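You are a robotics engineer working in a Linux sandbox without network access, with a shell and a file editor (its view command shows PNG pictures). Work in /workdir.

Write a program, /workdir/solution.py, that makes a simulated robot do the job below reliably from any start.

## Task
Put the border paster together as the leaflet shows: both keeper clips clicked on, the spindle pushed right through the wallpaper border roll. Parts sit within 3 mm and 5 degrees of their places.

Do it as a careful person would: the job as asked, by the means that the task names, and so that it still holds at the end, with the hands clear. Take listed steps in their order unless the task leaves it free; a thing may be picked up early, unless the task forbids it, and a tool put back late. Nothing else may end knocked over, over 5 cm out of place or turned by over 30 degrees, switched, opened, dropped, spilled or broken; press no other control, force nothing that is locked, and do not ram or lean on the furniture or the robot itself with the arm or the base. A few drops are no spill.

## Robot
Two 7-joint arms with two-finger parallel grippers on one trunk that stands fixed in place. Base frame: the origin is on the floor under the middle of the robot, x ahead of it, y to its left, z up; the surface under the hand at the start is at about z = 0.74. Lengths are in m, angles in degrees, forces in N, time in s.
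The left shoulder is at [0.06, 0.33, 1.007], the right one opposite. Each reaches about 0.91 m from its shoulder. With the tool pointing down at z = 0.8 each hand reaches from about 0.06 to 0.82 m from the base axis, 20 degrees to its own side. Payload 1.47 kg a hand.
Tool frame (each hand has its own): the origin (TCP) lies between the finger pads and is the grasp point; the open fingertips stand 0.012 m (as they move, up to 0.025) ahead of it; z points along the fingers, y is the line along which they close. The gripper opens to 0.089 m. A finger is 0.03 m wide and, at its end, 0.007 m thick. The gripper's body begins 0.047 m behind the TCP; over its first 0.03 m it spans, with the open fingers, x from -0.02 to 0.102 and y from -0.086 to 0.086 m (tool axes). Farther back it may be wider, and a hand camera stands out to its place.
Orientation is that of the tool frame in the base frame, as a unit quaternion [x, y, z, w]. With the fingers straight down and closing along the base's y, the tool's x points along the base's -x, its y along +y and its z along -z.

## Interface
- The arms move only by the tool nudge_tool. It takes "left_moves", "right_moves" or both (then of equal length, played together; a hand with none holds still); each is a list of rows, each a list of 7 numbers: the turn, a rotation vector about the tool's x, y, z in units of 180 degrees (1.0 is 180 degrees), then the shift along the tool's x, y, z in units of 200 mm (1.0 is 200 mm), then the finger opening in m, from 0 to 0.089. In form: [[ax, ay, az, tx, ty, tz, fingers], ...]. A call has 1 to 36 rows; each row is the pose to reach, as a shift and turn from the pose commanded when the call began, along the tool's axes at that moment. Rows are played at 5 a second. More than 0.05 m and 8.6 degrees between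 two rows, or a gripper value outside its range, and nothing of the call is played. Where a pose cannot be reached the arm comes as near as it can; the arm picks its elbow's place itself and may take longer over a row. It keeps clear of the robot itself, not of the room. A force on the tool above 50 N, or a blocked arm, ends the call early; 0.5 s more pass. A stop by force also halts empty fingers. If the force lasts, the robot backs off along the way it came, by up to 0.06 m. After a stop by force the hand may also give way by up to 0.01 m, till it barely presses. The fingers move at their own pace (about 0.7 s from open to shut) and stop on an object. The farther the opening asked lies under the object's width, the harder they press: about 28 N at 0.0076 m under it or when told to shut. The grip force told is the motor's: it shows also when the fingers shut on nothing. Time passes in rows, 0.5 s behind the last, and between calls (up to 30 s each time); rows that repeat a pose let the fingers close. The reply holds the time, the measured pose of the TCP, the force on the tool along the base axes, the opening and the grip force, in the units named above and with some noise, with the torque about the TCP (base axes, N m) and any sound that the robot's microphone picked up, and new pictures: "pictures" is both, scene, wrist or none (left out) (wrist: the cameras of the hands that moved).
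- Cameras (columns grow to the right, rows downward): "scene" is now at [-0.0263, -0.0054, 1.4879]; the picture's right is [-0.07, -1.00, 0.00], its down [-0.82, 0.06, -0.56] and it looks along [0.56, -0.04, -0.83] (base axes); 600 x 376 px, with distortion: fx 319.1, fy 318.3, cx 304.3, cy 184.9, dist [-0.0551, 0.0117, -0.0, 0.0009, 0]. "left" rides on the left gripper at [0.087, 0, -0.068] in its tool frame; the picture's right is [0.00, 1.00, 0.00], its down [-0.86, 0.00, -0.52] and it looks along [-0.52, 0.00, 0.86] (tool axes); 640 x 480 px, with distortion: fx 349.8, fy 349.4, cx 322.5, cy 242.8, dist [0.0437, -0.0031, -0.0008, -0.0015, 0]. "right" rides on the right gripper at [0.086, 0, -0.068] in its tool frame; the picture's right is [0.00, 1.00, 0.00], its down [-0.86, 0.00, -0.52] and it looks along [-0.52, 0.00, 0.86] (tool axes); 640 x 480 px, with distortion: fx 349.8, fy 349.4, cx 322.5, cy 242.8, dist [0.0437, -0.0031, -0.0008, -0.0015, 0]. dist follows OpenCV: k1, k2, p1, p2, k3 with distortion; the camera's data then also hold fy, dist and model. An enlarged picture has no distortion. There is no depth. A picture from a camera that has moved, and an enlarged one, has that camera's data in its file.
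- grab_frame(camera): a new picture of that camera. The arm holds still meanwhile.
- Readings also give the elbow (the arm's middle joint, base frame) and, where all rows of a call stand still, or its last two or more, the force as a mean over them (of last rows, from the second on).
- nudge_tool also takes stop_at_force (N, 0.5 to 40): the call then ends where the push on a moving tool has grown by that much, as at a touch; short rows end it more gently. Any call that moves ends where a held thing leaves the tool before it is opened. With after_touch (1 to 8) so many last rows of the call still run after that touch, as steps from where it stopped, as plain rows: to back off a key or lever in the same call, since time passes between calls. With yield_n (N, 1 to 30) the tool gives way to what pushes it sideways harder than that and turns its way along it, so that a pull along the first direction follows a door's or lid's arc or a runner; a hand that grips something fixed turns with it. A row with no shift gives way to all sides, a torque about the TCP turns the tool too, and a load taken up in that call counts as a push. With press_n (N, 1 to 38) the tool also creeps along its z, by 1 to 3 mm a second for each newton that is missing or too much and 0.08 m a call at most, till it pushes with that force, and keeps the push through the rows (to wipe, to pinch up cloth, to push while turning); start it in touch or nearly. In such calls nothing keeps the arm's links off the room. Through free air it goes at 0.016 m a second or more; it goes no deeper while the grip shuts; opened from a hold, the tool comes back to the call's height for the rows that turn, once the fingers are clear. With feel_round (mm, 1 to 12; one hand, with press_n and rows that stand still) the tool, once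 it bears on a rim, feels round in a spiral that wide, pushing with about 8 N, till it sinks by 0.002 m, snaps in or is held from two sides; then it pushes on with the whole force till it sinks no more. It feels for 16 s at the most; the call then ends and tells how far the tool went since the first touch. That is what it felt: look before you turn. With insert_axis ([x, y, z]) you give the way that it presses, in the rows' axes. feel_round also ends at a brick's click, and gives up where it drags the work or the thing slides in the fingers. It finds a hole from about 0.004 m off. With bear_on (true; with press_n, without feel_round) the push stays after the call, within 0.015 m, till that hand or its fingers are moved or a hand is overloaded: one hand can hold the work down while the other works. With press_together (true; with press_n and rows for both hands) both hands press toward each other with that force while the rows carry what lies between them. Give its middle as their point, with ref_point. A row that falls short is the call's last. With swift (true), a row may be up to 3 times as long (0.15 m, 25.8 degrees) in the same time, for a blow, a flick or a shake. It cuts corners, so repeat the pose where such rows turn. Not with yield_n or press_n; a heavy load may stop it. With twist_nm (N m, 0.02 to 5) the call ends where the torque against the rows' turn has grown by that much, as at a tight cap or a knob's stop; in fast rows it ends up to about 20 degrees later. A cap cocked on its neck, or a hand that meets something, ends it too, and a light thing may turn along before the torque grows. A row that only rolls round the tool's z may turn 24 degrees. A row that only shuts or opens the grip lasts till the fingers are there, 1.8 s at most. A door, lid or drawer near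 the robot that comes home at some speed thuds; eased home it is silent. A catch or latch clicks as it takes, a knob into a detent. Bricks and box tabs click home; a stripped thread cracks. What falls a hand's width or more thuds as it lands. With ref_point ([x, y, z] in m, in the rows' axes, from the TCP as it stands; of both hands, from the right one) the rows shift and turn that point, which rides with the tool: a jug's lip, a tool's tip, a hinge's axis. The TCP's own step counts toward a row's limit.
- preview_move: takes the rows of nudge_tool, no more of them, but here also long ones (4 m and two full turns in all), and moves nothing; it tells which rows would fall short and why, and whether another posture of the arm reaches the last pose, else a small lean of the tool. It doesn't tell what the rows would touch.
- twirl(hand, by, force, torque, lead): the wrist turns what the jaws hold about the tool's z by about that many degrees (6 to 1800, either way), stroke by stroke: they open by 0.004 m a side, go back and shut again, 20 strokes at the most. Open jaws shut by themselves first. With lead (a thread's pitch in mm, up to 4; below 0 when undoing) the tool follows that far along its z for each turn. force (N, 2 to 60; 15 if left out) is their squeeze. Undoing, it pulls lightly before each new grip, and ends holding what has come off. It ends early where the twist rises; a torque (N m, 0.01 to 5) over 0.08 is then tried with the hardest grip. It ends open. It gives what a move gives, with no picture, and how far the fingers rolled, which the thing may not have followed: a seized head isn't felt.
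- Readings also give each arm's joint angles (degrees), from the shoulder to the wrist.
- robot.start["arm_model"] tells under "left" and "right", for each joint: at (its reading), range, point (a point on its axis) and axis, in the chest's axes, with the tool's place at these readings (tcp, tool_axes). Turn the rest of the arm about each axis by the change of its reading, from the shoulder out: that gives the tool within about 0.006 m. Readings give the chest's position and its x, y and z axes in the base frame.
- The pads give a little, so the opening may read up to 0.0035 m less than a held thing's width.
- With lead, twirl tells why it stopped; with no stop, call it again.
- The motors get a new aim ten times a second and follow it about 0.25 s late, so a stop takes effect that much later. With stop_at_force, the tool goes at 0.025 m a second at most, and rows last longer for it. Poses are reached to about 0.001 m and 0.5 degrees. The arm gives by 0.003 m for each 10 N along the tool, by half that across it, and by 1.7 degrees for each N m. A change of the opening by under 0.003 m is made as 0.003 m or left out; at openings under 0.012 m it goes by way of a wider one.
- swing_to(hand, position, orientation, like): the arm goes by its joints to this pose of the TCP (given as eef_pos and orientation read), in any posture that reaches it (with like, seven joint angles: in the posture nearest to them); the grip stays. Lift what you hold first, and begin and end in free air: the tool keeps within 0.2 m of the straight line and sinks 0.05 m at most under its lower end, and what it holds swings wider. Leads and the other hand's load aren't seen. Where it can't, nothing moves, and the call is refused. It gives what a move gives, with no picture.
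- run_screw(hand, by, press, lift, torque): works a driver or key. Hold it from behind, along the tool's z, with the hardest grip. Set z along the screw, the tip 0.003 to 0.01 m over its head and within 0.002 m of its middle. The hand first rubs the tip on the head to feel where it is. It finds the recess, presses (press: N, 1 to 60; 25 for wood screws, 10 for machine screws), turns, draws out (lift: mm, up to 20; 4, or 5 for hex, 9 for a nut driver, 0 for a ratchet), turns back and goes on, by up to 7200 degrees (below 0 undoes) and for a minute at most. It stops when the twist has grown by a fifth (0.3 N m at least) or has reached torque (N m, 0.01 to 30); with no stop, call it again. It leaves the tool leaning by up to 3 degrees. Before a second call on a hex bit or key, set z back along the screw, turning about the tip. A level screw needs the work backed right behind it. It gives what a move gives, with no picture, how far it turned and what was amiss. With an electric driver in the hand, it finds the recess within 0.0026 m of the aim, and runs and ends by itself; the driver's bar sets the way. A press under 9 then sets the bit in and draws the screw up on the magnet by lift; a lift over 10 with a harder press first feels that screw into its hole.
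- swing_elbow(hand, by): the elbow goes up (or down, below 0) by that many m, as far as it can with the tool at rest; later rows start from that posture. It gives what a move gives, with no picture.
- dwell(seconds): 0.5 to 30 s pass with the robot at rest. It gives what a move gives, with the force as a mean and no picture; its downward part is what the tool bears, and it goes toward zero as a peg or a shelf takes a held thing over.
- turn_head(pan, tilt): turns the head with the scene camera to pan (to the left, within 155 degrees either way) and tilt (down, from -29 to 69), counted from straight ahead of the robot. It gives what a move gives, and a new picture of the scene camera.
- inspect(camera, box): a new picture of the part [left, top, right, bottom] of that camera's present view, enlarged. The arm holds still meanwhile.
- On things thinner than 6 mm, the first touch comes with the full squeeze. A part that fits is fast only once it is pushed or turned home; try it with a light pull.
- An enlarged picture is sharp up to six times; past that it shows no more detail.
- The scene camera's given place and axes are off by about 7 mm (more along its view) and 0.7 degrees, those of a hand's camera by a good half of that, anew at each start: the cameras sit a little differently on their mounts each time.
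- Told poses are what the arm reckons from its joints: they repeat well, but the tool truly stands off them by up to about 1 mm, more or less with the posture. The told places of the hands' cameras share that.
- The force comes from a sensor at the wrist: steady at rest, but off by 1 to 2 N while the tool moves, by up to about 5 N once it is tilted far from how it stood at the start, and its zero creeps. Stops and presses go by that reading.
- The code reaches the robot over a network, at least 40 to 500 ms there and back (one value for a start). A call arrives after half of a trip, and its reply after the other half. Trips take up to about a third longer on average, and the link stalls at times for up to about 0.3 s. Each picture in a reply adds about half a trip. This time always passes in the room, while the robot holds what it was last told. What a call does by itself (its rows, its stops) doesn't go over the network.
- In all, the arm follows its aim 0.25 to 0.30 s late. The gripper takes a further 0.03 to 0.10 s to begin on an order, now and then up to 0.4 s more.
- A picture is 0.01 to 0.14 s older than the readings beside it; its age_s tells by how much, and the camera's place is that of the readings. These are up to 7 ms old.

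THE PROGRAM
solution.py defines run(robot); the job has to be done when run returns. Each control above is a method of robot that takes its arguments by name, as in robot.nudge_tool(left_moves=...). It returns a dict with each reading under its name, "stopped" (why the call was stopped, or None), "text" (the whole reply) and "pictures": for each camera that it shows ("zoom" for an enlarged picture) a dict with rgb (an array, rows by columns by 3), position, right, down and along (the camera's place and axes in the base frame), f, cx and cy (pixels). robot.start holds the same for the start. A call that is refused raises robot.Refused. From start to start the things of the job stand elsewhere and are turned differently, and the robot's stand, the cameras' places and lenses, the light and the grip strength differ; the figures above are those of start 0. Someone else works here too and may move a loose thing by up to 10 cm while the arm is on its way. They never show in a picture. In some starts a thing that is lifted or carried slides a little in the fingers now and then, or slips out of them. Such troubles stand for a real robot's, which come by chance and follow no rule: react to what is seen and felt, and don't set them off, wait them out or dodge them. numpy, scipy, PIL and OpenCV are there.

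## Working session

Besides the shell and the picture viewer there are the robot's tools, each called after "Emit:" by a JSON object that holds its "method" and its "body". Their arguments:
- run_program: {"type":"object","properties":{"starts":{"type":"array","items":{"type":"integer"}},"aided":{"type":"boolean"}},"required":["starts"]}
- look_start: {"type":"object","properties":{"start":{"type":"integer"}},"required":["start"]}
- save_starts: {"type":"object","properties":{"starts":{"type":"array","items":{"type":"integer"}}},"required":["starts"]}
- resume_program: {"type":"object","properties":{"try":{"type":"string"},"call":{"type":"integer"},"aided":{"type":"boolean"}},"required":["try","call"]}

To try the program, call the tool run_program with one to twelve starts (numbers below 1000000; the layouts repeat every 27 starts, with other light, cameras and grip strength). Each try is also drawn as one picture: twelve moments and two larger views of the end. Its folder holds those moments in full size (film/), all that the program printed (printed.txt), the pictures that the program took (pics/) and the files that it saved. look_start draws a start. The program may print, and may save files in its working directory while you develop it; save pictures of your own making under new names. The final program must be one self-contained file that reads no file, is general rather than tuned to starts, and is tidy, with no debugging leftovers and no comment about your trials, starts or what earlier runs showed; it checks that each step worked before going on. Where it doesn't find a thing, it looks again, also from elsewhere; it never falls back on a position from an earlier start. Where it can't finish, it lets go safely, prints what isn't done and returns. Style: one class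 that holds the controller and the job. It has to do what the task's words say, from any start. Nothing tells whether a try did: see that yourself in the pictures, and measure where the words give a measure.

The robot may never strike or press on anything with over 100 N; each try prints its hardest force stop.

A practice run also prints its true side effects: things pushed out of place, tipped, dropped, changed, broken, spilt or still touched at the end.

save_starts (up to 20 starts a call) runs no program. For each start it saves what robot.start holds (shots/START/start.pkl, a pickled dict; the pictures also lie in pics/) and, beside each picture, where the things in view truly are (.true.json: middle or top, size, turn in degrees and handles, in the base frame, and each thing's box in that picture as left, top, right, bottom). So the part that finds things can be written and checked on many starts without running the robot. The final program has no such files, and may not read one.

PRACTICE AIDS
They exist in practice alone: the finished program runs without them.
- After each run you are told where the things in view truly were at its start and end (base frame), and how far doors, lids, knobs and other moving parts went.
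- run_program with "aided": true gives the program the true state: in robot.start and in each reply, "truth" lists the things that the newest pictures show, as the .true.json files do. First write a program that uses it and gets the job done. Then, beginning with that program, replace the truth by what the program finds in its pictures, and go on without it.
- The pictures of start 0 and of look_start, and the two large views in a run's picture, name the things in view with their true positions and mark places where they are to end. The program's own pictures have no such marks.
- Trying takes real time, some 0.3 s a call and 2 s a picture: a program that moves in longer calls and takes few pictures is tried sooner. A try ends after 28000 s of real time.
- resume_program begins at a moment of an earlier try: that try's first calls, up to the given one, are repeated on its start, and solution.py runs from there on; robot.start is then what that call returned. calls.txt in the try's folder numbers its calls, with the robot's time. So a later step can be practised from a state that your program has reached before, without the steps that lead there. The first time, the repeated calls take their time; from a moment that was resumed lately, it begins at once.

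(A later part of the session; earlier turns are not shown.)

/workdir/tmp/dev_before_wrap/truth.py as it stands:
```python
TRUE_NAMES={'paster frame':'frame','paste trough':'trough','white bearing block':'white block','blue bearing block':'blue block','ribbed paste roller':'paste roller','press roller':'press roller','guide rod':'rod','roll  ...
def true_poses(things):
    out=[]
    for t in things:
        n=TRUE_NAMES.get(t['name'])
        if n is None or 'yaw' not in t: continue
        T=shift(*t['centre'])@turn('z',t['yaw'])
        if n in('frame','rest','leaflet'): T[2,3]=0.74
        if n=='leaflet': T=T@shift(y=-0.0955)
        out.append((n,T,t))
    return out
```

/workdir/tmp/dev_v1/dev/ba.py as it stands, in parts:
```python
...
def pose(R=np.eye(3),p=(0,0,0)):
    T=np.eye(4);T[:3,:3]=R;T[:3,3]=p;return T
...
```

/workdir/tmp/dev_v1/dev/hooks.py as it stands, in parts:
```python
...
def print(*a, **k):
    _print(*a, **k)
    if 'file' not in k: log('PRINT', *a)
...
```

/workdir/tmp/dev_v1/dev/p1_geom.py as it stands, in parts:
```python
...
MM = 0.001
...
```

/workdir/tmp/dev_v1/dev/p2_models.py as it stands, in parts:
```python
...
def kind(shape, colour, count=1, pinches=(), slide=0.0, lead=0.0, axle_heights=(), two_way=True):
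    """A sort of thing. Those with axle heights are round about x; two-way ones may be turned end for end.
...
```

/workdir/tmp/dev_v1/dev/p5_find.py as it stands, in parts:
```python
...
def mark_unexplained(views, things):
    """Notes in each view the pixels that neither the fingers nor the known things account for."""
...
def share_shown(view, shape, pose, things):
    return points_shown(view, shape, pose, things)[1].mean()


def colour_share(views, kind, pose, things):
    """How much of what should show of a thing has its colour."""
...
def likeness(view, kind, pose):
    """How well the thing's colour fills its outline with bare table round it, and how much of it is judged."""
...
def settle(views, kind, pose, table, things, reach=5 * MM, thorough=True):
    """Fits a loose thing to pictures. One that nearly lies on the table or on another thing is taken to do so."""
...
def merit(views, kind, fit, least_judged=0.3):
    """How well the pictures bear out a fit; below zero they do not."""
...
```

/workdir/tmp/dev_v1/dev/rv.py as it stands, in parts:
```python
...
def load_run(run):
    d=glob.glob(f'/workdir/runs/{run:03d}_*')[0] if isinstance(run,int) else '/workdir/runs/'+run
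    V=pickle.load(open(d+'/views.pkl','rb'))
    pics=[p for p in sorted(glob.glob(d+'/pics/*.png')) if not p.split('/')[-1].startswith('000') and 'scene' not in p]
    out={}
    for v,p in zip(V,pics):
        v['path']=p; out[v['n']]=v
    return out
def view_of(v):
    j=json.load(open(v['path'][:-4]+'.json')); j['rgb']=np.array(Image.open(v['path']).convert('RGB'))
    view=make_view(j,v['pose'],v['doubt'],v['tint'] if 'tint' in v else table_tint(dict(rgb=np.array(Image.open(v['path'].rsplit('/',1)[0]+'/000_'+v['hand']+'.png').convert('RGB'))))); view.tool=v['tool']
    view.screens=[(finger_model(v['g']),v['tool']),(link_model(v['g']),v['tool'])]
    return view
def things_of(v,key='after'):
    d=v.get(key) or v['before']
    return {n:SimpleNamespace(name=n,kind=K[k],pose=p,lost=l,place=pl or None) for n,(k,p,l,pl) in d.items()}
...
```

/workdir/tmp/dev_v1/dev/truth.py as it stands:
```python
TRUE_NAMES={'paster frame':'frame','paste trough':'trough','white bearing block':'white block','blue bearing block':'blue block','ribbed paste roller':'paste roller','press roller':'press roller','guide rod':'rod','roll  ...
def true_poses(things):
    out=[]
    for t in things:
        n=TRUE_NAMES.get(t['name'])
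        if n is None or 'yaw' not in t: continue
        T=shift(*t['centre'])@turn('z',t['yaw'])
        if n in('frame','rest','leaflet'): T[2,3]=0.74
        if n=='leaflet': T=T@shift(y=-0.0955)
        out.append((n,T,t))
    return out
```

```bash
cd /workdir && cat dev/p5_find.py
```

```text
# ---------------------------------------------------------------- finding things

FACES = (turn("x", 0), turn("y", 90), turn("x", 90), turn("x", 180))


def ramp(values, zero, one):
    return np.clip((values - zero) / (one - zero), 0, 1)


def tones_of(rgb):
    """Each pixel's lightness, redness and blueness. A camera's colour cast only adds a constant to them."""
    logs = np.log(cv2.GaussianBlur(rgb, (0, 0), 0.7).astype(np.float32) + 6)
    return np.dstack([logs[..., 1], logs[..., 0] - logs[..., 1], logs[..., 2] - logs[..., 1]])


def table_tint(picture):
    """The redness and blueness of the brown table, the warmest large area in a picture."""
    tones = tones_of(np.ascontiguousarray(picture["rgb"])).reshape(-1, 3)
    tints = tones[tones[:, 0] > np.median(tones[:, 0]) - 0.8, 1:]
    warmth = tints[:, 0] - tints[:, 1]
    tint = np.median(tints[warmth >= np.percentile(warmth, 80)], axis=0)
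    for _ in range(5):
        misses = np.abs(tints - tint).max(axis=1)
        tint = np.median(tints[misses < misses.min() + 0.08], axis=0)
    return tint


def colour_map(view, colour):
    """How surely each pixel has a colour. Hues and lightness are taken relative to the table's."""
    if "colours" not in view.layers:
        tones = tones_of(view.rgb)
        brown = np.abs(tones[..., 1:] - view.tint).max(axis=2) < 0.09
        table = np.median(tones[brown], axis=0) if brown.mean() > 0.03 else (np.median(tones[..., 0]), *view.tint)
        light, red, blue = np.moveaxis(tones - np.float32(table), 2, 0)
        cool, lime = (blue - red) / 2, -(red + blue)
        grey = ramp(cool, 0.08, 0.16) * ramp(np.abs(lime), 0.24, 0.14) * ramp(blue, 0.52, 0.42)
        warm, orange = ramp(blue, -0.1, -0.25), ramp(red + 0.25 * blue, -0.1, -0.04)
        glare = ramp(tones[..., :2].sum(axis=2), 5.45, 5.52) * ramp(blue, 0.0, -0.08)
        sheen = ramp(light, 0.3, 0.45) * np.maximum(ramp(np.abs(lime), 0.12, 0.06) * ramp(cool, 0.15, 0.08), glare)
        view.layers["colours"] = {
            "green": ramp(lime, 0.1, 0.22) * ramp(red, -0.25, -0.35) * ramp(blue, -0.25, -0.15),
            "blue": ramp(blue, 0.42, 0.52),
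            "red": ramp(red, 0.15, 0.3) * ramp(blue + 0.5 * red, -0.2, -0.05),
            "orange": np.maximum(warm * orange, sheen),
            "yellow": warm * ramp(lime, 0.2, 0.35) * (1 - orange),
            "wood": ramp(lime + 0.75 * cool, 0.05, 0.09) * ramp(lime, 0.4, 0.3) * ramp(cool, 0.16, 0.1),
            "grey": grey,
            "whiteness": np.clip(light + blue + cool, -0.2, 1),
            "pale": grey * ramp(light, -0.4, -0.1),
            "dark": grey * ramp(light, 0.7, 0.4),
            "printed": np.maximum(ramp(np.hypot(red, blue), 0.09, 0.17), ramp(light, 0.5, 0.7))}
    return view.layers["colours"][colour]


def outlines(view, shape, pose):
    """The model's convex pieces as polygons of pixels; what lies behind the camera is cut off."""
    corners, polygons = apply(pose, shape.corners), []
    depths = (corners - view.pose[:3, 3]) @ view.pose[:3, 2] - 15 * MM
    cuts = np.cumsum([len(solid) for solid in shape.solids])[:-1]
    if depths.min() > 0:
        return np.split(project(view, corners)[0], cuts)
    for solid, depth in zip(np.split(corners, cuts), np.split(depths, cuts)):
        front, back = np.nonzero((depth[:, None] > 0) & (depth <= 0))
        cut = solid[front] + (solid[back] - solid[front]) * (depth[front] / (depth[front] - depth[back]))[:, None]
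        if depth.max() > 0:
            polygons.append(project(view, np.vstack([solid[depth > 0], cut]))[0])
    return polygons


def painted(polygons, size, corner=(0, 0), scale=1.0):
    mask = np.zeros(size, np.uint8)
    for polygon in polygons:
        cv2.fillConvexPoly(mask, cv2.convexHull(((polygon - corner) * scale * 8).astype(np.int32)), 1, shift=3)
    return mask


def grown(mask, by):
    return cv2.dilate(mask, cv2.getStructuringElement(cv2.MORPH_ELLIPSE, (2 * int(by) + 1,) * 2))


def without_riders(view, shape, pose, size, corner=(0, 0), scale=1.0):
    """A mask that leaves out what is fitted to a thing."""
    polygons = [polygon for rider, place in shape.riders for polygon in outlines(view, rider, pose @ place)]
    return 1 - grown(painted(polygons, size, corner, scale), 1)


def mark_unexplained(views, things):
    """Notes in each view the pixels that neither the fingers nor the known things account for."""
    for view in views:
        view.free = view.valid.copy()
        for shape, pose in view.screens:
            view.free &= grown(painted(outlines(view, shape, pose), view.free.shape), view.doubt) == 0
        for thing in things:
            margin = 1 + view.doubt // 5 + 10 * (thing.name == "leaflet")
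            covered = grown(painted(outlines(view, thing.kind.shape, thing.pose), view.free.shape), margin) > 0
            view.free &= ~(covered & (colour_map(view, thing.kind.colour) > 0.3))


def screens_of(things):
    return [(thing.kind.shape, thing.pose) for thing in things]


def points_shown(view, shape, pose, things):
    """Points all over a thing, and which of them lie in the picture with nothing before them."""
    points = apply(pose, shape.skin[::len(shape.skin) // 300 + 1])
    shown = in_picture(view, points)
    for other, other_pose in screens_of(things) + view.screens:
        if shown.any():
            shown[shown] = ~hidden(view.pose[:3, 3], points[shown], other, other_pose)
    return points, shown


def share_shown(view, shape, pose, things):
    return points_shown(view, shape, pose, things)[1].mean()


def colour_share(views, kind, pose, things):
    """How much of what should show of a thing has its colour."""
    colours = []
    for view in views:
        points, shown = points_shown(view, kind.shape, pose, things)
        columns, rows = project(view, points[shown])[0].round().astype(int).T
        colours += list(colour_map(view, kind.colour)[rows, columns])
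    return np.mean(colours) if colours else 0.0


def likeness(view, kind, pose):
    """How well the thing's colour fills its outline with bare table round it, and how much of it is judged."""
    inside = painted(outlines(view, kind.shape, pose), view.free.shape)
    width = np.clip(5 * MM * view.lens[0, 0] / project(view, pose[:3, 3])[1][0], 3, 12)
    bare = without_riders(view, kind.shape, pose, view.free.shape) > 0
    band, inside = bare & (grown(inside, width) > grown(inside, 1)) & (view.free | ~view.valid), bare & (inside > 0)
    if (inside & view.free).sum() < 30 or band.sum() < 30:
        return 0.0, 0.0
    colour = colour_map(view, kind.colour)
    around = np.maximum(0.6 * colour_map(view, "printed"), np.maximum(colour, colour_map(view, "grey")))
    judged = view.free[inside].mean() * in_picture(view, apply(pose, kind.shape.skin[::10])).mean()
    return colour[inside & view.free].mean() - around[band].mean(), judged


def laid(kind, face, floor):
    """The pose over the base's origin in which a thing lies on one of its faces."""
    return raised(face, floor - apply(face, kind.shape.corners)[:, 2].min())


def resting(kind, table):
    """The ways a thing is found lying at first."""
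    return [shift(z=table + height) for height in kind.axle_heights] or [laid(kind, FACES[0], table)]


def is_tumbled(thing):
    return not thing.kind.round and thing.pose[2, 2] < 0.7


def bedded(kind, pose, table, things):
    """The pose in which a round part lies on the table and on what is under it, once it has rolled off any brink."""
    profile = kind.shape.lathes[0].profile
    xs = np.linspace(profile[0, 0], profile[-1, 0], 100)
    radii = np.interp(xs, *profile.T)
    radii *= np.where(radii < STEEL_RADIUS * MM, STEEL_GIRTH, 1)
    axes, points = at(turn("z", heading(pose[:, 0])), pose[:3, 3] * [1, 1, 0]), np.zeros((0, 3))
    for thing in things:
        skin = apply(inverse(axes) @ thing.pose, thing.kind.shape.skin)
        stands_firm = not thing.kind.round and thing.name != "leaflet"
        under = stands_firm | (skin[:, 2] < pose[2, 3] + skin[:, 0] * pose[2, 0])
        points = np.vstack([points, skin[under & (np.abs(skin[:, 1]) < radii.max())]])
    slopes, beds = np.linspace(-0.8, 0.8, 321), []
    for play in np.array(list(itertools.product((0, -5, 5), (0, -1.5, 1.5, -3, 3), (0,)))) * MM:
        x, y, z = (points + play).T
        index, heights = np.searchsorted(xs[:-1], x), table + radii
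        under = (np.abs(x) < xs[-2]) & (np.abs(y) < 0.5 * radii[index])
        np.maximum.at(heights, index[under], z[under] + np.sqrt(radii[index[under]] ** 2 - y[under] ** 2))
        middles = (heights - np.outer(slopes, xs)).max(axis=1)
        beds.append((middles.min(), slopes[middles.argmin()]))
    height, slope = beds[0] if beds[0][0] < min(beds)[0] + 2 * MM else min(beds)
    return raised(axes, height) @ turn("y", -np.arctan(slope) / DEG)


def seen_alike(view, kind, pose, goal):
    """A round part's goal pose, slid level so that the picture shows it where it shows the other pose."""
    axis = np.outer(np.linspace(*kind.shape.bounds[0, :, 0], 21), [1, 0, 0])
    anchor = np.average(axis, axis=0, weights=in_picture(view, apply(pose, axis)) + 1e-6)
    point = apply(goal, anchor)
    return shift(*(on_level(view, project(view, apply(pose, anchor))[0], point[2])[0] - point)) @ goal


def settle(views, kind, pose, table, things, reach=5 * MM, thorough=True):
    """Fits a loose thing to pictures. One that nearly lies on the table or on another thing is taken to do so."""
    def fit_from(start, is_borne):
        tilt, height = (0.05 * DEG * doubt, 0.25 * MM * doubt) if is_borne else (2.5 * DEG, 5 * MM)
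        nudges = [(0, 0, 0, x, y, 0) for x, y in ((4, 0), (0, 4), (10, 0), (17, 0), (24, 0))
                  if thorough and x * MM < kind.shape.radius / 2 + 2 * MM]
        return best_fit(views, kind.shape, start, [tilt, tilt, 8 * DEG, 8 * MM, 8 * MM, height], reach,
                        screens_of(things), nudges, at(turn("z", heading(start[:, 0])), start[:3, 3]))

    doubt = views[0].doubt
    if not kind.round:
        axis = np.argmax(np.abs(pose[2, :3]))
        up = pose[:3, axis] * np.sign(pose[2, axis])
        level = at(twist(np.r_[np.cross(up, [0, 0, 1]), 0, 0, 0]) @ pose, pose[:3, 3])
        sink = apply(level, kind.shape.corners)[:, 2].min() - table
        return fit_from(raised(level, -sink), True) if up[2] > 0.998 and abs(sink) < 5 * MM else fit_from(pose, False)
    if not thorough:
        return fit_from(pose, False)
    # One picture hardly tells a slim part's height, so each way in which it could be borne is tried.
    lies = [at(turn("z", heading(pose[:, 0])), [*pose[:2, 3], table + axle]) for axle in kind.axle_heights]
    starts, fits = [(pose, lie) for lie in [bedded(kind, pose, table, things), *lies]], []
    for seen, lie in starts:
        start = seen_alike(views[0], kind, seen, lie)
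        if len(fits) < 5 and all(gap_between(start, fit.pose) > 3 * MM for _, fit in fits):
            fit = fit_from(start, True)
            bed = bedded(kind, fit.pose, table, things)
            is_borne = abs((bed - fit.pose)[2, 3]) + 0.06 * abs((bed - fit.pose)[2, 0]) < 3 * MM
            if is_borne and fit.share > 0.85:
                return fit
            fits.append((fit.share + 0.25 * is_borne, fit))
            starts.append((fit.pose, bed))
    free = fit_from(pose, False)
    return max(fits + [(free.share - 0.05, free)], key=lambda found: found[0])[1]


def lacks_knob(views, kind, pose):
    """The spindle's shaft looks alike both ways round, so its dark knob has to show at the right end."""
    shares = []
    for view in views if kind.knob else ():
        inside = painted(outlines(view, kind.knob, pose), view.free.shape) > 0
        if (inside & view.free).sum() > 30 + 0.6 * inside.sum():
            shares.append(colour_map(view, "dark")[inside & view.free].mean())
    return max(shares, default=1) < 0.4


def merit(views, kind, fit, least_judged=0.3):
    """How well the pictures bear out a fit; below zero they do not."""
    contrasts, judged = np.array([likeness(view, kind, fit.pose) for view in views]).T
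    if fit.count < 40 or judged.max() < least_judged or lacks_knob(views, kind, fit.pose):
        return -1.0
    contrast = np.average(contrasts, weights=judged)
    worth = min(contrast - 0.2, fit.share - 0.35, (contrast + fit.share) / 2 - 0.55) + 0.05 * fit.share
    return worth + 0.05 * min(judged.sum() - judged.max(), 1)


def can_lie(view, kind, pose, table, things):
    """Whether a thing seen so could lie so: borne by something, and not inside anything."""
    points = apply(pose, kind.shape.skin[::len(kind.shape.skin) // 600 + 1])
    depths = [depth_in(thing.kind.shape, apply(inverse(thing.pose), points)) for thing in things
              if np.linalg.norm((thing.pose - pose)[:3, 3]) < kind.shape.radius + thing.kind.shape.radius]
    foot, slack = points[:, 2].min() - table, (3 + 0.7 * view.doubt) * MM
    return (foot > -slack and all(np.sum(depth > 3 * MM) < 3 for depth in depths)
            and (foot < slack or any(depth.max() > -4 * MM for depth in depths)))


def best_shift(view, kind, pose, evidence, scale, window):
    """Slides the thing's outline over a window of the picture. Returns the best score and the pose there."""
    polygons = outlines(view, kind.shape, pose)
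    if not polygons:
        return -1.0, pose
    corners = np.vstack(polygons)
    corner = np.floor(np.maximum(corners.min(axis=0), -150) * scale) - 5
    size = (np.minimum(corners.max(axis=0), 790) * scale - corner + 6).astype(int)
    if size.min() < 1:
        return -1.0, pose
    inside = painted(polygons, size[::-1], corner / scale, scale)
    bare = without_riders(view, kind.shape, pose, size[::-1], corner / scale, scale)
    band, inside = bare * (grown(inside, 3) - inside), bare * inside
    template = inside / max(inside.sum(), 1) - band / max(band.sum(), 1)
    margin = int(window * scale) + 1
    crop = cv2.warpAffine(evidence, np.c_[np.eye(2), margin - corner], tuple(size + 2 * margin),
                          flags=cv2.INTER_NEAREST)
    _, score, _, spot = cv2.minMaxLoc(cv2.matchTemplate(crop, template.astype(np.float32), cv2.TM_CCORR))
    pixel = project(view, pose[:3, 3])[0] + (np.array(spot) - margin) / scale
    return score, at(pose, on_level(view, pixel, pose[2, 3])[0])


def solid_colour(view, colour):
    """A mask of the unexplained patches of a colour."""
    return cv2.erode(np.uint8((colour_map(view, colour) > 0.5) & view.free), np.ones((3, 3)))


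def guesses(view, kind, table):
    """Yields poses at which a thing's outline covers its colour in a picture, the likeliest first."""
    colour, solid = colour_map(view, kind.colour), solid_colour(view, kind.colour)
    large = kind.shape.radius > 0.11
    cell = (320 if large else 160) // (1 + (view.pose[2, 3] > table + 0.6))
    step = 10 if kind.shape.radius > 0.06 else 20
    found = []
    for top, left in itertools.product(range(0, 480, cell), range(0, 640, cell)):
        rows, columns = np.nonzero(solid[top:top + cell, left:left + cell])
        if len(rows) < 20:
            continue
        pixel = np.array([left + columns.mean(), top + rows.mean()])
        spot = on_level(view, pixel, table)[0]
        if spot[0] > 1.15 or abs(spot[1]) > 0.75:
            continue
        scale = min(1.0, np.linalg.norm(spot - view.pose[:3, 3]) / view.lens[0, 0] / ((4 if large else 2) * MM))
        evidence = cv2.resize((colour - 0.5) * view.free, None, fx=scale, fy=scale, interpolation=cv2.INTER_AREA)
        for lie in resting(kind, table):
            spot = on_level(view, pixel, lie[2, 3])[0]
            for yaw in range(0, 360 // len(kind.twins), step):
                score, pose = best_shift(view, kind, at(turn("z", yaw) @ lie, spot), evidence, scale, 0.65 * cell)
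                found.append((score, pose, evidence, scale))
    tried = []
    for score, pose, evidence, scale in sorted(found, key=lambda guess: -guess[0]):
        if score < 0.2 or len(tried) >= (10 if kind.round else 5):
            break
        if all(np.linalg.norm((pose - other)[:3, 3]) > 0.015 or gap_between(at(pose, other[:3, 3]), other) > 0.05
               for other in tried):
            tried.append(pose)
            for spread in (step / 2, step / 4):
                score, pose = max((best_shift(view, kind, at(turn("z", yaw) @ pose, pose[:3, 3]), evidence, scale, 25)
                                   for yaw in (-spread, 0, spread)), key=lambda guess: guess[0])
            if score > 0.25:
                yield from [pose] + [pose @ shift(x=-0.012) @ turn("z", 180)] * bool(kind.knob)


def find(view, views, kind, table, things):
    """Searches a picture for an upright thing, checking each guess by all pictures. Returns the best fit or None."""
    best = None
    for pose in guesses(view, kind, table):
        fit = settle([view], kind, pose, table, things, (12 if kind.shape.radius > 0.11 else 5) * MM, False)
        is_cut_off = in_picture(view, apply(fit.pose, kind.shape.skin[::10])).mean() < 0.8
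        if is_cut_off or merit([view], kind, fit, 0.45) < -0.1:
            continue
        witnesses = [other for other in views
                     if other is view or share_shown(other, kind.shape, fit.pose, things) > 0.4]
        fit = settle(witnesses, kind, fit.pose, table, things, 4 * MM)
        fit.merit, fit.view = merit(witnesses, kind, fit, 0.55), view
        if fit.merit > (best.merit if best else 0) and can_lie(view, kind, fit.pose, table, things):
            best = fit
    return best


def votes_for(views, kind):
    """A function that tells for points how many of the pictures show the thing's colour there."""
    maps = [np.where(view.free, 1.4 * colour_map(view, kind.colour) - 0.4, -0.1 * view.valid) for view in views]
    maps = [cv2.GaussianBlur(np.float32(evidence), (0, 0), 1.5) for evidence in maps]

    def votes(points):
        total = 0
        for view, evidence in zip(views, maps):
            pixels = project(view, points.reshape(-1, 3))[0]
            columns, rows = np.clip(pixels, 0, np.array(evidence.shape[::-1]) - 1).astype(int).T
            total = total + evidence[rows, columns]
        return total.reshape(points.shape[:-1])

    return votes


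def tumbled_guesses(views, kind, table):
    """Poses at which a thing fills its colour in several pictures: at any slant, and flat on each of its faces."""
    def scores(spins, spots):
        points = np.einsum("nij,pj->npi", spins.as_matrix(), np.vstack([core, shell])) + spots[:, None]
        found, sunk = votes(points), np.maximum(0, table - points[:, :len(core), 2].min(axis=1))
        return found[:, :len(core)].mean(axis=1) - 0.4 * found[:, len(core):].mean(axis=1) - 40 * sunk

    def throws(spins):
        return random.choice(seeds, len(spins)) - spins.apply(random.choice(core, len(spins)))

    def climb(spins, spots, freedom, count):
        """The best throws climb on by ever smaller random steps. Returns their (score, pose), the best first."""
        best = np.argsort(-scores(spins, spots))[:count]
        for size in 0.87 ** np.arange(22):
            steps = size * freedom * random.normal(size=(30 * count, 6)) * (np.arange(30 * count) % 30 > 0)[:, None]
            spins = Rotation.from_rotvec(steps[:, :3] * 0.25) * spins[np.repeat(best, 30)]
            spots = spots[np.repeat(best, 30)] + steps[:, 3:] * 8 * MM
            found = scores(spins, spots)
            best = found.reshape(count, 30).argmax(axis=1) + 30 * np.arange(count)
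        return [(found[index], twist(np.r_[spins[index].as_rotvec(), spots[index]]))
                for index in best[np.argsort(-found[best])]]

    random, votes, seeds = np.random.default_rng(0), votes_for(views, kind), []
    core = random.choice(kind.shape.skin, 70)
    shell = core[:40] + unit(core[:40] / kind.shape.bounds[0, 1] ** 2) * 10 * MM
    for view in views:
        pixels = np.argwhere(solid_colour(view, kind.colour))[:, ::-1]
        if len(pixels):
            seeds += [on_level(view, random.choice(pixels, 400), table + z) for z in np.arange(0.004, 0.13, 0.005)]
    seeds = np.vstack(seeds + [np.zeros((0, 3))])
    seeds = seeds[(votes(seeds) > 1.4) & (np.linalg.norm(seeds[:, :2] - [0.5, 0], axis=1) < 0.7)]
    if len(seeds) < 5:
        return []
    spins, slanted, poses = Rotation.random(20000, random), [], []
    for _, pose in climb(spins, throws(spins), np.ones(6), 40):
        if len(slanted) < 3 and all(np.linalg.norm((pose - other)[:3, 3]) > 0.02 for other in slanted):
            slanted.append(pose)
            # An outline hardly tells which face is up.
            spins = Rotation.from_matrix(pose[:3, :3]) * Rotation.create_group("C2" if kind.round else "O")
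            found = scores(spins, np.tile(pose[:3, 3], (len(spins), 1)))
            poses += [twist(np.r_[spin, pose[:3, 3]]) for spin in spins.as_rotvec()[found > 0.75 * found.max()]]
    for face, floor in itertools.product(FACES[:2 if kind.round else 4], (table, table + FLOOR_Z * MM)):
        yaws = Rotation.from_rotvec(np.outer(random.uniform(-np.pi, np.pi, 3000), [0, 0, 1]))
        spins = yaws * Rotation.from_matrix(face[:3, :3])
        flat = climb(spins, throws(spins) * [1, 1, 0] + laid(kind, face, floor)[:3, 3], np.array([0, 0, 1, 1, 1, 0]), 6)
        poses += [at(turn("z", yaw) @ pose, pose[:3, 3]) for score, pose in flat if score > 0 for yaw in (0, 180)]
    return poses


def find_tumbled(views, kind, table, things):
    """Searches pictures from several sides for a thing that may lie any way, on anything. Returns a fit or None."""
    def fit_from(pose, nudges):
        witnesses = sorted(views, key=lambda view: -share_shown(view, kind.shape, shift(*pose[:3, 3]), things))[:4]
        fit = best_fit(witnesses, kind.shape, pose, [8 * DEG] * 3 + [5 * MM] * 3, 4 * MM, screens_of(things), nudges)
        fit.view, fit.support = witnesses[0], fit.count * (fit.share - 0.33)
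        fit.colour = colour_share(witnesses, kind, fit.pose, things)
        return fit

    starts, nudges = [], np.diag([10, 10, 10, 3, 3, 3])
    for pose in tumbled_guesses(views, kind, table):
        if all(gap_between(pose @ twin, start) > 0.02 for start in starts for twin in kind.twins):
            starts.append(pose)
    roughs = sorted((fit_from(pose, ()) for pose in starts), key=lambda fit: -fit.support)
    flips = (FACES[0], shift(x=-0.012) @ turn("z", 180) if kind.knob else FACES[3])
    fits = [fit_from(fit.pose @ flip, nudges) for fit in roughs[:3] for flip in flips]
    fits = [fit for fit in fits if fit.share > 0.55 and fit.colour > 0.55 and not lacks_knob(views, kind, fit.pose)
            and can_lie(fit.view, kind, fit.pose, table, things)]
    return max(fits, key=lambda fit: fit.support, default=None)


def find_leaflet(views, frame):
    """The leaflet's pose or None. It faces the robot from behind the frame, its white foot on the brown table."""
    cell, best = 4 * MM, (0.22, None)
    foot = np.zeros((16, 114), np.uint8)
    foot[4:, 4:-4] = 1
    rim = foot - cv2.erode(foot, np.ones((7, 7)))
    template = np.float32(rim / rim.sum() - (1 - foot) / (1 - foot).sum())
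    ahead, aside = np.mgrid[:110, :240] * cell
    pictures = [np.dstack([colour_map(view, "whiteness") * view.free, view.free]).astype(np.float32) for view in views]
    for yaw in np.arange(-116, -63, 1.5):
        axes = shift(*frame[:3, 3]) @ turn("z", yaw) @ shift(-0.48, 0.06)
        points = apply(axes, np.dstack([aside, ahead, 0 * ahead]).reshape(-1, 3))
        plan = sum(cv2.remap(picture, np.float32(project(view, points)[0]).reshape(110, 240, 2), None, cv2.INTER_LINEAR)
                   for view, picture in zip(views, pictures))
        whiteness = plan[..., 0] / (plan[..., 1] + 0.01)
        _, score, _, spot = cv2.minMaxLoc(cv2.matchTemplate(whiteness, template, cv2.TM_CCORR))
        if score > best[0]:
            best = score, axes @ shift((spot[0] + 56.5) * cell, (spot[1] + 3.5) * cell)
    return best[1]


def fit_held(view, kind, grip, things):
    """Fits a held thing. The pads leave it free only to slide and to swing in their plane."""
    pose = view.tool @ grip
    axes = view.tool @ shift(z=0.01)
    spread = [0.3 * DEG, 4 * DEG, 0.3 * DEG, 4 * MM, 0.3 * MM, 2 * MM]
    nudges = [(0, swing, 0, x, 0, z) for swing, x, z in
              ((0, 4, 0), (0, 0, 4), (6, 0, 0), (0, 8, 0), (12, 0, 0), (0, 14, 0), (0, 20, 0))]
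    return best_fit([view], kind.shape, pose, spread, 3 * MM, screens_of(things), nudges, axes)
```

```bash
cd /workdir && cat dev/p3_vision.py; cat dev/rv.py; cat dev/off.py
```

```text
# ---------------------------------------------------------------- pictures

SHARP, ROUGH = 4, 18


def make_view(picture, pose, doubt, tint):
    """A picture without distortion, its camera's pose, by how many pixels that may mislead, and the table's tint."""
    lens = np.array([[picture["f"], 0, picture["cx"]], [0, picture.get("fy", picture["f"]), picture["cy"]], [0, 0, 1]])
    rgb = np.ascontiguousarray(picture["rgb"])
    source = cv2.initUndistortRectifyMap(lens, np.array(picture.get("dist", [0] * 5), float), None, lens,
                                         rgb.shape[1::-1], cv2.CV_32FC2)[0]
    valid = np.all((source > 3) & (source < np.array(rgb.shape[1::-1]) - 4), axis=2)
    rgb = cv2.remap(rgb, source, None, cv2.INTER_CUBIC, borderMode=cv2.BORDER_REPLICATE)
    return SimpleNamespace(rgb=rgb, valid=valid, lens=lens, pose=pose, screens=[], layers={}, doubt=doubt, tint=tint)


def told_pose(picture):
    pose = shift(*picture["position"])
    pose[:3, :3] = Rotation.from_matrix(np.array([picture[key] for key in ("right", "down", "along")]).T).as_matrix()
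    return pose


def project(view, points):
    """Pixels and depths of points."""
    local = (np.atleast_2d(points) - view.pose[:3, 3]) @ view.pose[:3, :3]
    depth = np.maximum(local[:, 2], 5 * MM)
    return local[:, :2] / depth[:, None] * view.lens.diagonal()[:2] + view.lens[:2, 2], depth


def rays(view, pixels):
    flat = (np.atleast_2d(pixels) - view.lens[:2, 2]) / view.lens.diagonal()[:2]
    return unit(np.c_[flat, np.ones(len(flat))]) @ view.pose[:3, :3].T


def on_level(view, pixels, height):
    ray = rays(view, pixels)
    return view.pose[:3, 3] + ray * (height - view.pose[2, 3]) / np.minimum(ray[:, 2:], -0.05)


def in_picture(view, points):
    column, row = np.clip(project(view, points)[0], 0, np.array(view.valid.shape[::-1]) - 1).round().astype(int).T
    return view.valid[row, column]


def hidden(eye, points, shape, pose, margin=-0.15 * MM):
    """Which of the points the model hides from the eye."""
    sights, middle = eye - points, eye - pose[:3, 3]
    passing = middle @ middle - (sights @ middle) ** 2 / np.einsum("ij,ij->i", sights, sights)
    near = passing < (shape.radius + 5 * MM) ** 2
    result = np.zeros(len(points), bool)
    if near.any():
        normals = np.float32(pose[:3, :3] @ shape.planes[:, :3].T)
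        height = np.float32(points[near] - pose[:3, 3]) @ normals + np.float32(shape.planes[:, 3] - margin)
        rate = np.float32(sights[near]) @ normals
        rate[np.abs(rate) < 1e-9] = 1e-9
        crossing = -height / rate
        enter = np.maximum.reduceat(np.where(rate < 0, crossing, 0), shape.firsts, axis=1)
        leave = np.minimum.reduceat(np.where(rate > 0, crossing, 1), shape.firsts, axis=1)
        result[near] = (np.maximum(enter, 0) < np.minimum(leave, 1)).any(axis=1)
    return result


def seen_edges(view, shape, pose, screens=()):
    """Points on the edges and outlines that the view should show, their directions, and how vague they are."""
    eye = view.pose[:3, 3]
    points, ways, haze = [shape.edge_points], [shape.edge_ways], [0.0] * len(shape.edge_points)
    for piece in shape.lathes:
        local, up = apply(inverse(pose @ piece.pose), eye), (pose @ piece.pose)[2, :3]
        for (x0, r0), (x1, r1) in zip(piece.profile, piece.profile[1:]):
            if x1 - x0 < 3 * MM:
                continue
            facing, girth = local[1:], 1.0
            cosine = (r0 + (r1 - r0) / (x1 - x0) * (local[0] - x0)) / np.hypot(*facing)
            if max(r0, r1) < STEEL_RADIUS * MM:
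                # Steel seems to end where it mirrors the horizon.
                facing, girth, cosine = unit(facing) + unit(up[1:]), STEEL_GIRTH, 0.66
            for side in (-1, 1) if abs(cosine) < 1 else ():
                phase = heading(facing) * DEG + side * np.arccos(cosine)
                flank = np.outer([r0, r1], [0, np.cos(phase), np.sin(phase)]) * girth
                ends = apply(piece.pose, flank + [[x0, 0, 0], [x1, 0, 0]])
                points.append(along(*ends, shape.step))
                ways.append(np.tile(unit(ends[1] - ends[0]), (len(points[-1]), 1)))
                haze += [0.22 * r0 * (girth > 1)] * len(points[-1])
    points, ways = apply(pose, np.vstack(points)), np.vstack(ways) @ pose[:3, :3].T
    keep = in_picture(view, points)
    keep &= np.linalg.norm(np.cross(unit(points - eye), ways), axis=1) > 0.2
    keep[keep] = ~hidden(eye, points[keep], shape, pose)
    for other, other_pose in list(screens) + view.screens + [(rider, pose @ place) for rider, place in shape.riders]:
        keep[keep] = ~hidden(eye, points[keep], other, other_pose, 0.3 * MM)
    return points[keep], ways[keep], np.array(haze)[keep]


def softened(view, blur):
    """The picture as lightness and two colour channels, blurred."""
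    if blur not in view.layers:
        lab = cv2.cvtColor(view.rgb.astype(np.float32) / 255, cv2.COLOR_RGB2Lab)
        view.layers[blur] = cv2.GaussianBlur(lab * np.float32([1, 1.3, 1.3]), (0, 0), blur)
    return view.layers[blur]


def edge_matches(view, points, ways, haze, reach):
    """Looks across each edge for the nearest clear step in the picture."""
    pixels, depth = project(view, points)
    tangent = unit(project(view, points + ways * 0.1 * MM)[0] - pixels)
    normal = tangent[:, ::-1] * [1, -1]
    size = np.median(depth) / view.lens[0, 0]
    spans = np.maximum(2.5, np.hypot(reach, 1.5 * haze) / size)
    span = spans.max()
    stride = 2 ** max(0, int(np.ceil(np.log2(span / 7))))
    offsets = np.arange(-int(span / stride) - 2, int(span / stride) + 3) * stride
    image = softened(view, 0.6 * stride)
    profile = 0
    for aside in (-1.5, 0, 1.5):
        spots = pixels[:, None] + normal[:, None] * offsets[:, None] + tangent[:, None] * aside * stride
        profile = profile + cv2.remap(image, spots.astype(np.float32), None, cv2.INTER_LINEAR,
                                      borderMode=cv2.BORDER_REPLICATE) / 3
    slope = np.linalg.norm(profile[:, 2:] - profile[:, :-2], axis=2)
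    before, middle, after = slope[:, :-2], slope[:, 1:-1], slope[:, 2:]
    peak = 0.5 * (before - after) / np.minimum(before - 2 * middle + after, -1e-6)
    place = offsets[2:-2] + stride * np.clip(peak, -1, 1)
    merit = np.where((middle >= before) & (middle >= after), middle ** 2 / (middle ** 2 + 36), 0)
    best = np.argmax(merit * np.exp(-(place / spans[:, None]) ** 2), axis=1)
    rows = np.arange(len(points))
    found = pixels + normal * place[rows, best, None]
    # The edge found lies in a plane through the eye; a point's miss is its distance from that plane.
    across = unit(np.cross(rays(view, found), rays(view, found + tangent)))
    return SimpleNamespace(points=points, ways=ways, across=across, eye=np.tile(view.pose[:3, 3], (len(points), 1)),
                           weight=merit[rows, best], noise=np.hypot(np.hypot(0.12 * MM, 0.35 * size), haze))


def gather_matches(views, shape, pose, reach, screens=()):
    matches = []
    for view in views:
        points, ways, haze = seen_edges(view, shape, pose, screens)
        if len(points):
            matches.append(edge_matches(view, points, ways, haze, reach))
    if not matches:
        return None
    return SimpleNamespace(**{key: np.concatenate([getattr(match, key) for match in matches])
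                              for key in vars(matches[0])})


def fit_edges(views, shape, pose, spread, reach, screens=(), axes=None, change=np.zeros(6)):
    """Fits a model's pose to pictures.

    spread tells how far the pose may be off: turns about and shifts along axes
    (those of the base, at the model, if none are given). The result's share is
    the part of the model's visible edges that the pictures bear out.
    """
    axes = shift(*pose[:3, 3]) if axes is None else axes
    body = inverse(axes) @ pose
    prior = 1 / np.asarray(spread, float) ** 2
    reaches = [reach * 0.6 ** step for step in range(9) if reach * 0.6 ** step > 0.6 * MM] + [0.6 * MM] * 2
    for reach in reaches:
        pose = axes @ twist(change) @ body
        match = gather_matches(views, shape, pose, reach, screens)
        if match is None or len(match.points) < 10:
            return SimpleNamespace(pose=pose, share=0.0, count=0)
        points = apply(inverse(axes @ twist(change)), match.points)
        across, eye = match.across @ axes[:3, :3], apply(inverse(axes), match.eye)
        for width in (0.8, 0.6, 0.4, 0.3):
            moved = apply(twist(change), points)
            miss = np.sum((moved - eye) * across, axis=1)
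            scale = np.maximum(match.noise * 1.5, reach * width)
            # Neighbouring points err together, so each counts for a fraction only.
            weight = 0.1 * match.weight / (1 + (miss / scale) ** 2) ** 2 / scale ** 2
            slopes = np.c_[np.cross(moved - change[3:], across), across]
            normal = slopes.T @ (slopes * weight[:, None]) + np.diag(prior)
            change = change - np.linalg.solve(normal, slopes.T @ (weight * miss) + prior * change)
    # The few edges at the ends of a long part count for more than the many along it.
    lengthwise = np.abs(match.ways @ pose[:3, 0]) > 0.7
    counts = np.where(lengthwise, lengthwise.sum(), len(miss) - lengthwise.sum())
    share = np.average((np.abs(miss) < 2.5 * match.noise) & (match.weight > 0.15), weights=(counts + 10.0) ** -0.5)
    return SimpleNamespace(pose=axes @ twist(change) @ body, share=share, count=len(miss))


def best_fit(views, shape, pose, spread, reach, screens, nudges, axes=None):
    """The best of fits begun at the pose and beside it, as one edge is easily taken for the next."""
    best = fit_edges(views, shape, pose, spread, reach, screens, axes)
    for nudge, side in itertools.product(nudges, (1, -1)):
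        least_gain = max(0.015, 0.012 * (max(nudge[3:]) - 9))
        if best.share + least_gain < 0.945:
            change = side * np.array(nudge) * ([DEG] * 3 + [MM] * 3)
            fit = fit_edges(views, shape, pose, spread, reach, screens, axes, change)
            if fit.share > best.share + least_gain and fit.count > 0.7 * best.count:
                best = fit
    return best
# helpers to reload a run's views
exec(open('/workdir/dev/lib.py').read())
import glob
from PIL import Image
exec(open('/workdir/dev/truth.py').read())
K=make_kinds()
def load_run(run):
    d=glob.glob(f'/workdir/runs/{run:03d}_*')[0] if isinstance(run,int) else '/workdir/runs/'+run
    V=pickle.load(open(d+'/views.pkl','rb'))
    pics=[p for p in sorted(glob.glob(d+'/pics/*.png')) if not p.split('/')[-1].startswith('000') and 'scene' not in p]
    out={}
    for v,p in zip(V,pics):
        v['path']=p; out[v['n']]=v
    return out
def view_of(v):
    j=json.load(open(v['path'][:-4]+'.json')); j['rgb']=np.array(Image.open(v['path']).convert('RGB'))
    view=make_view(j,v['pose'],v['doubt'],v['tint'] if 'tint' in v else table_tint(dict(rgb=np.array(Image.open(v['path'].rsplit('/',1)[0]+'/000_'+v['hand']+'.png').convert('RGB'))))); view.tool=v['tool']
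    view.screens=[(finger_model(v['g']),v['tool']),(link_model(v['g']),v['tool'])]
    return view
def things_of(v,key='after'):
    d=v.get(key) or v['before']
    return {n:SimpleNamespace(name=n,kind=K[k],pose=p,lost=l,place=pl or None) for n,(k,p,l,pl) in d.items()}
def draw(v,key='after',fx=1.0,flip=False):
    return overlay(view_of(v),[(t.kind.shape,t.pose) for t in things_of(v,key).values() if not t.lost and t.name!='leaflet'],fx,flip)
if __name__=='__main__' and len(sys.argv)>2 and sys.argv[0].endswith('/rv.py'):
    V=load_run(int(sys.argv[1]) if sys.argv[1].isdigit() else sys.argv[1]); ims=[]
    for a in sys.argv[2:]:
        raw=a.endswith('r'); v=V[int(a.rstrip('r'))]
        im=view_of(v).rgb[:,:,::-1].copy() if raw else draw(v)
        cv2.putText(im,a,(5,20),0,0.6,(0,255,255),2); ims.append(im)
    grid(ims,min(2,len(ims)) if len(ims)<=4 else 3,'/workdir/tmp/v.png',1.0 if len(ims)<=4 else 0.8)
# offline harness: a job with true poses and no robot
import pickle,time,sys,json,glob
exec(''.join(open(f'/workdir/dev/{n}.py').read() for n in ('p1_geom','p2_models','p3_vision','p4_arm','p5_find','p6_job','truth')))
np.set_printoptions(precision=2,suppress=True,linewidth=200)
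def true_list(s):
    seen={}
    for f in glob.glob(f'/workdir/shots/{s}/pics/000_*.true.json'):
        j=json.load(open(f)); j=j['things'] if isinstance(j,dict) else j
        for t in j: seen[(t['name'],tuple(np.round(t.get('centre',[0]),2)))]=t
    return true_poses(list(seen.values()))
def offline(s):
    job=PasterJob(SimpleNamespace(start=pickle.load(open(f'/workdir/shots/{s}/start.pkl','rb'))))
    for n,T,_ in true_list(s):
        name=[k for k,v in job.roster.items() if v.name==n and k not in job.things][0]
        job.things[name]=SimpleNamespace(name=name,kind=job.kinds[n],pose=T,lost=False,mishaps=0,was_fitted=False,place=None,merit=1,view=None)
    return job
```

```bash
cd /workdir && python3 dev/rv.py 030_start78 104 106 109 129 && cat > tmp/a.py <<'EOF'
exec(open('/workdir/dev/rv.py').read().split("if __name__")[0])
V=load_run('030_start78')
for n in (109,129,148,168,188,217):
    v=V[n]; view=view_of(v); th=things_of(v,'before'); t=th['trough']
    others=[x for k,x in th.items() if k!='trough' and not x.lost]
    fit=settle([view],t.kind,t.pose,v['table'],others,4*MM); mark_unexplained([view],others)
    print(n,v['hand'],'share %.2f/%d'%(fit.share,fit.count),'lik',np.round(likeness(view,t.kind,fit.pose),2),'merit %.2f'%merit([view],t.kind,fit),'shown %.2f'%share_shown(view,t.kind.shape,t.pose,others), 'colour %.2f'%colour_share([view],t.kind,fit.pose,others),(fit.pose[:3,3]*1000).round(1))
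EOF
python3 tmp/a.py
```

```text
109 left share 0.81/355 lik [0.03 1.  ] merit -0.13 shown 1.00 colour 0.99 [720.6   7.8 772. ]
129 left share 0.91/380 lik [0.03 1.  ] merit -0.13 shown 1.00 colour 1.00 [720.4   7.5 771.9]
148 left share 0.81/355 lik [0.04 1.  ] merit -0.12 shown 1.00 colour 0.99 [720.5   7.7 771.9]
168 left share 0.94/380 lik [0.02 1.  ] merit -0.13 shown 0.99 colour 0.99 [720.4   7.7 771.9]
188 left share 0.95/380 lik [0.02 1.  ] merit -0.13 shown 1.00 colour 0.99 [720.4   7.6 772.2]
217 left share 0.93/380 lik [0.03 1.  ] merit -0.13 shown 0.99 colour 0.99 [720.5   7.4 772.3]
```

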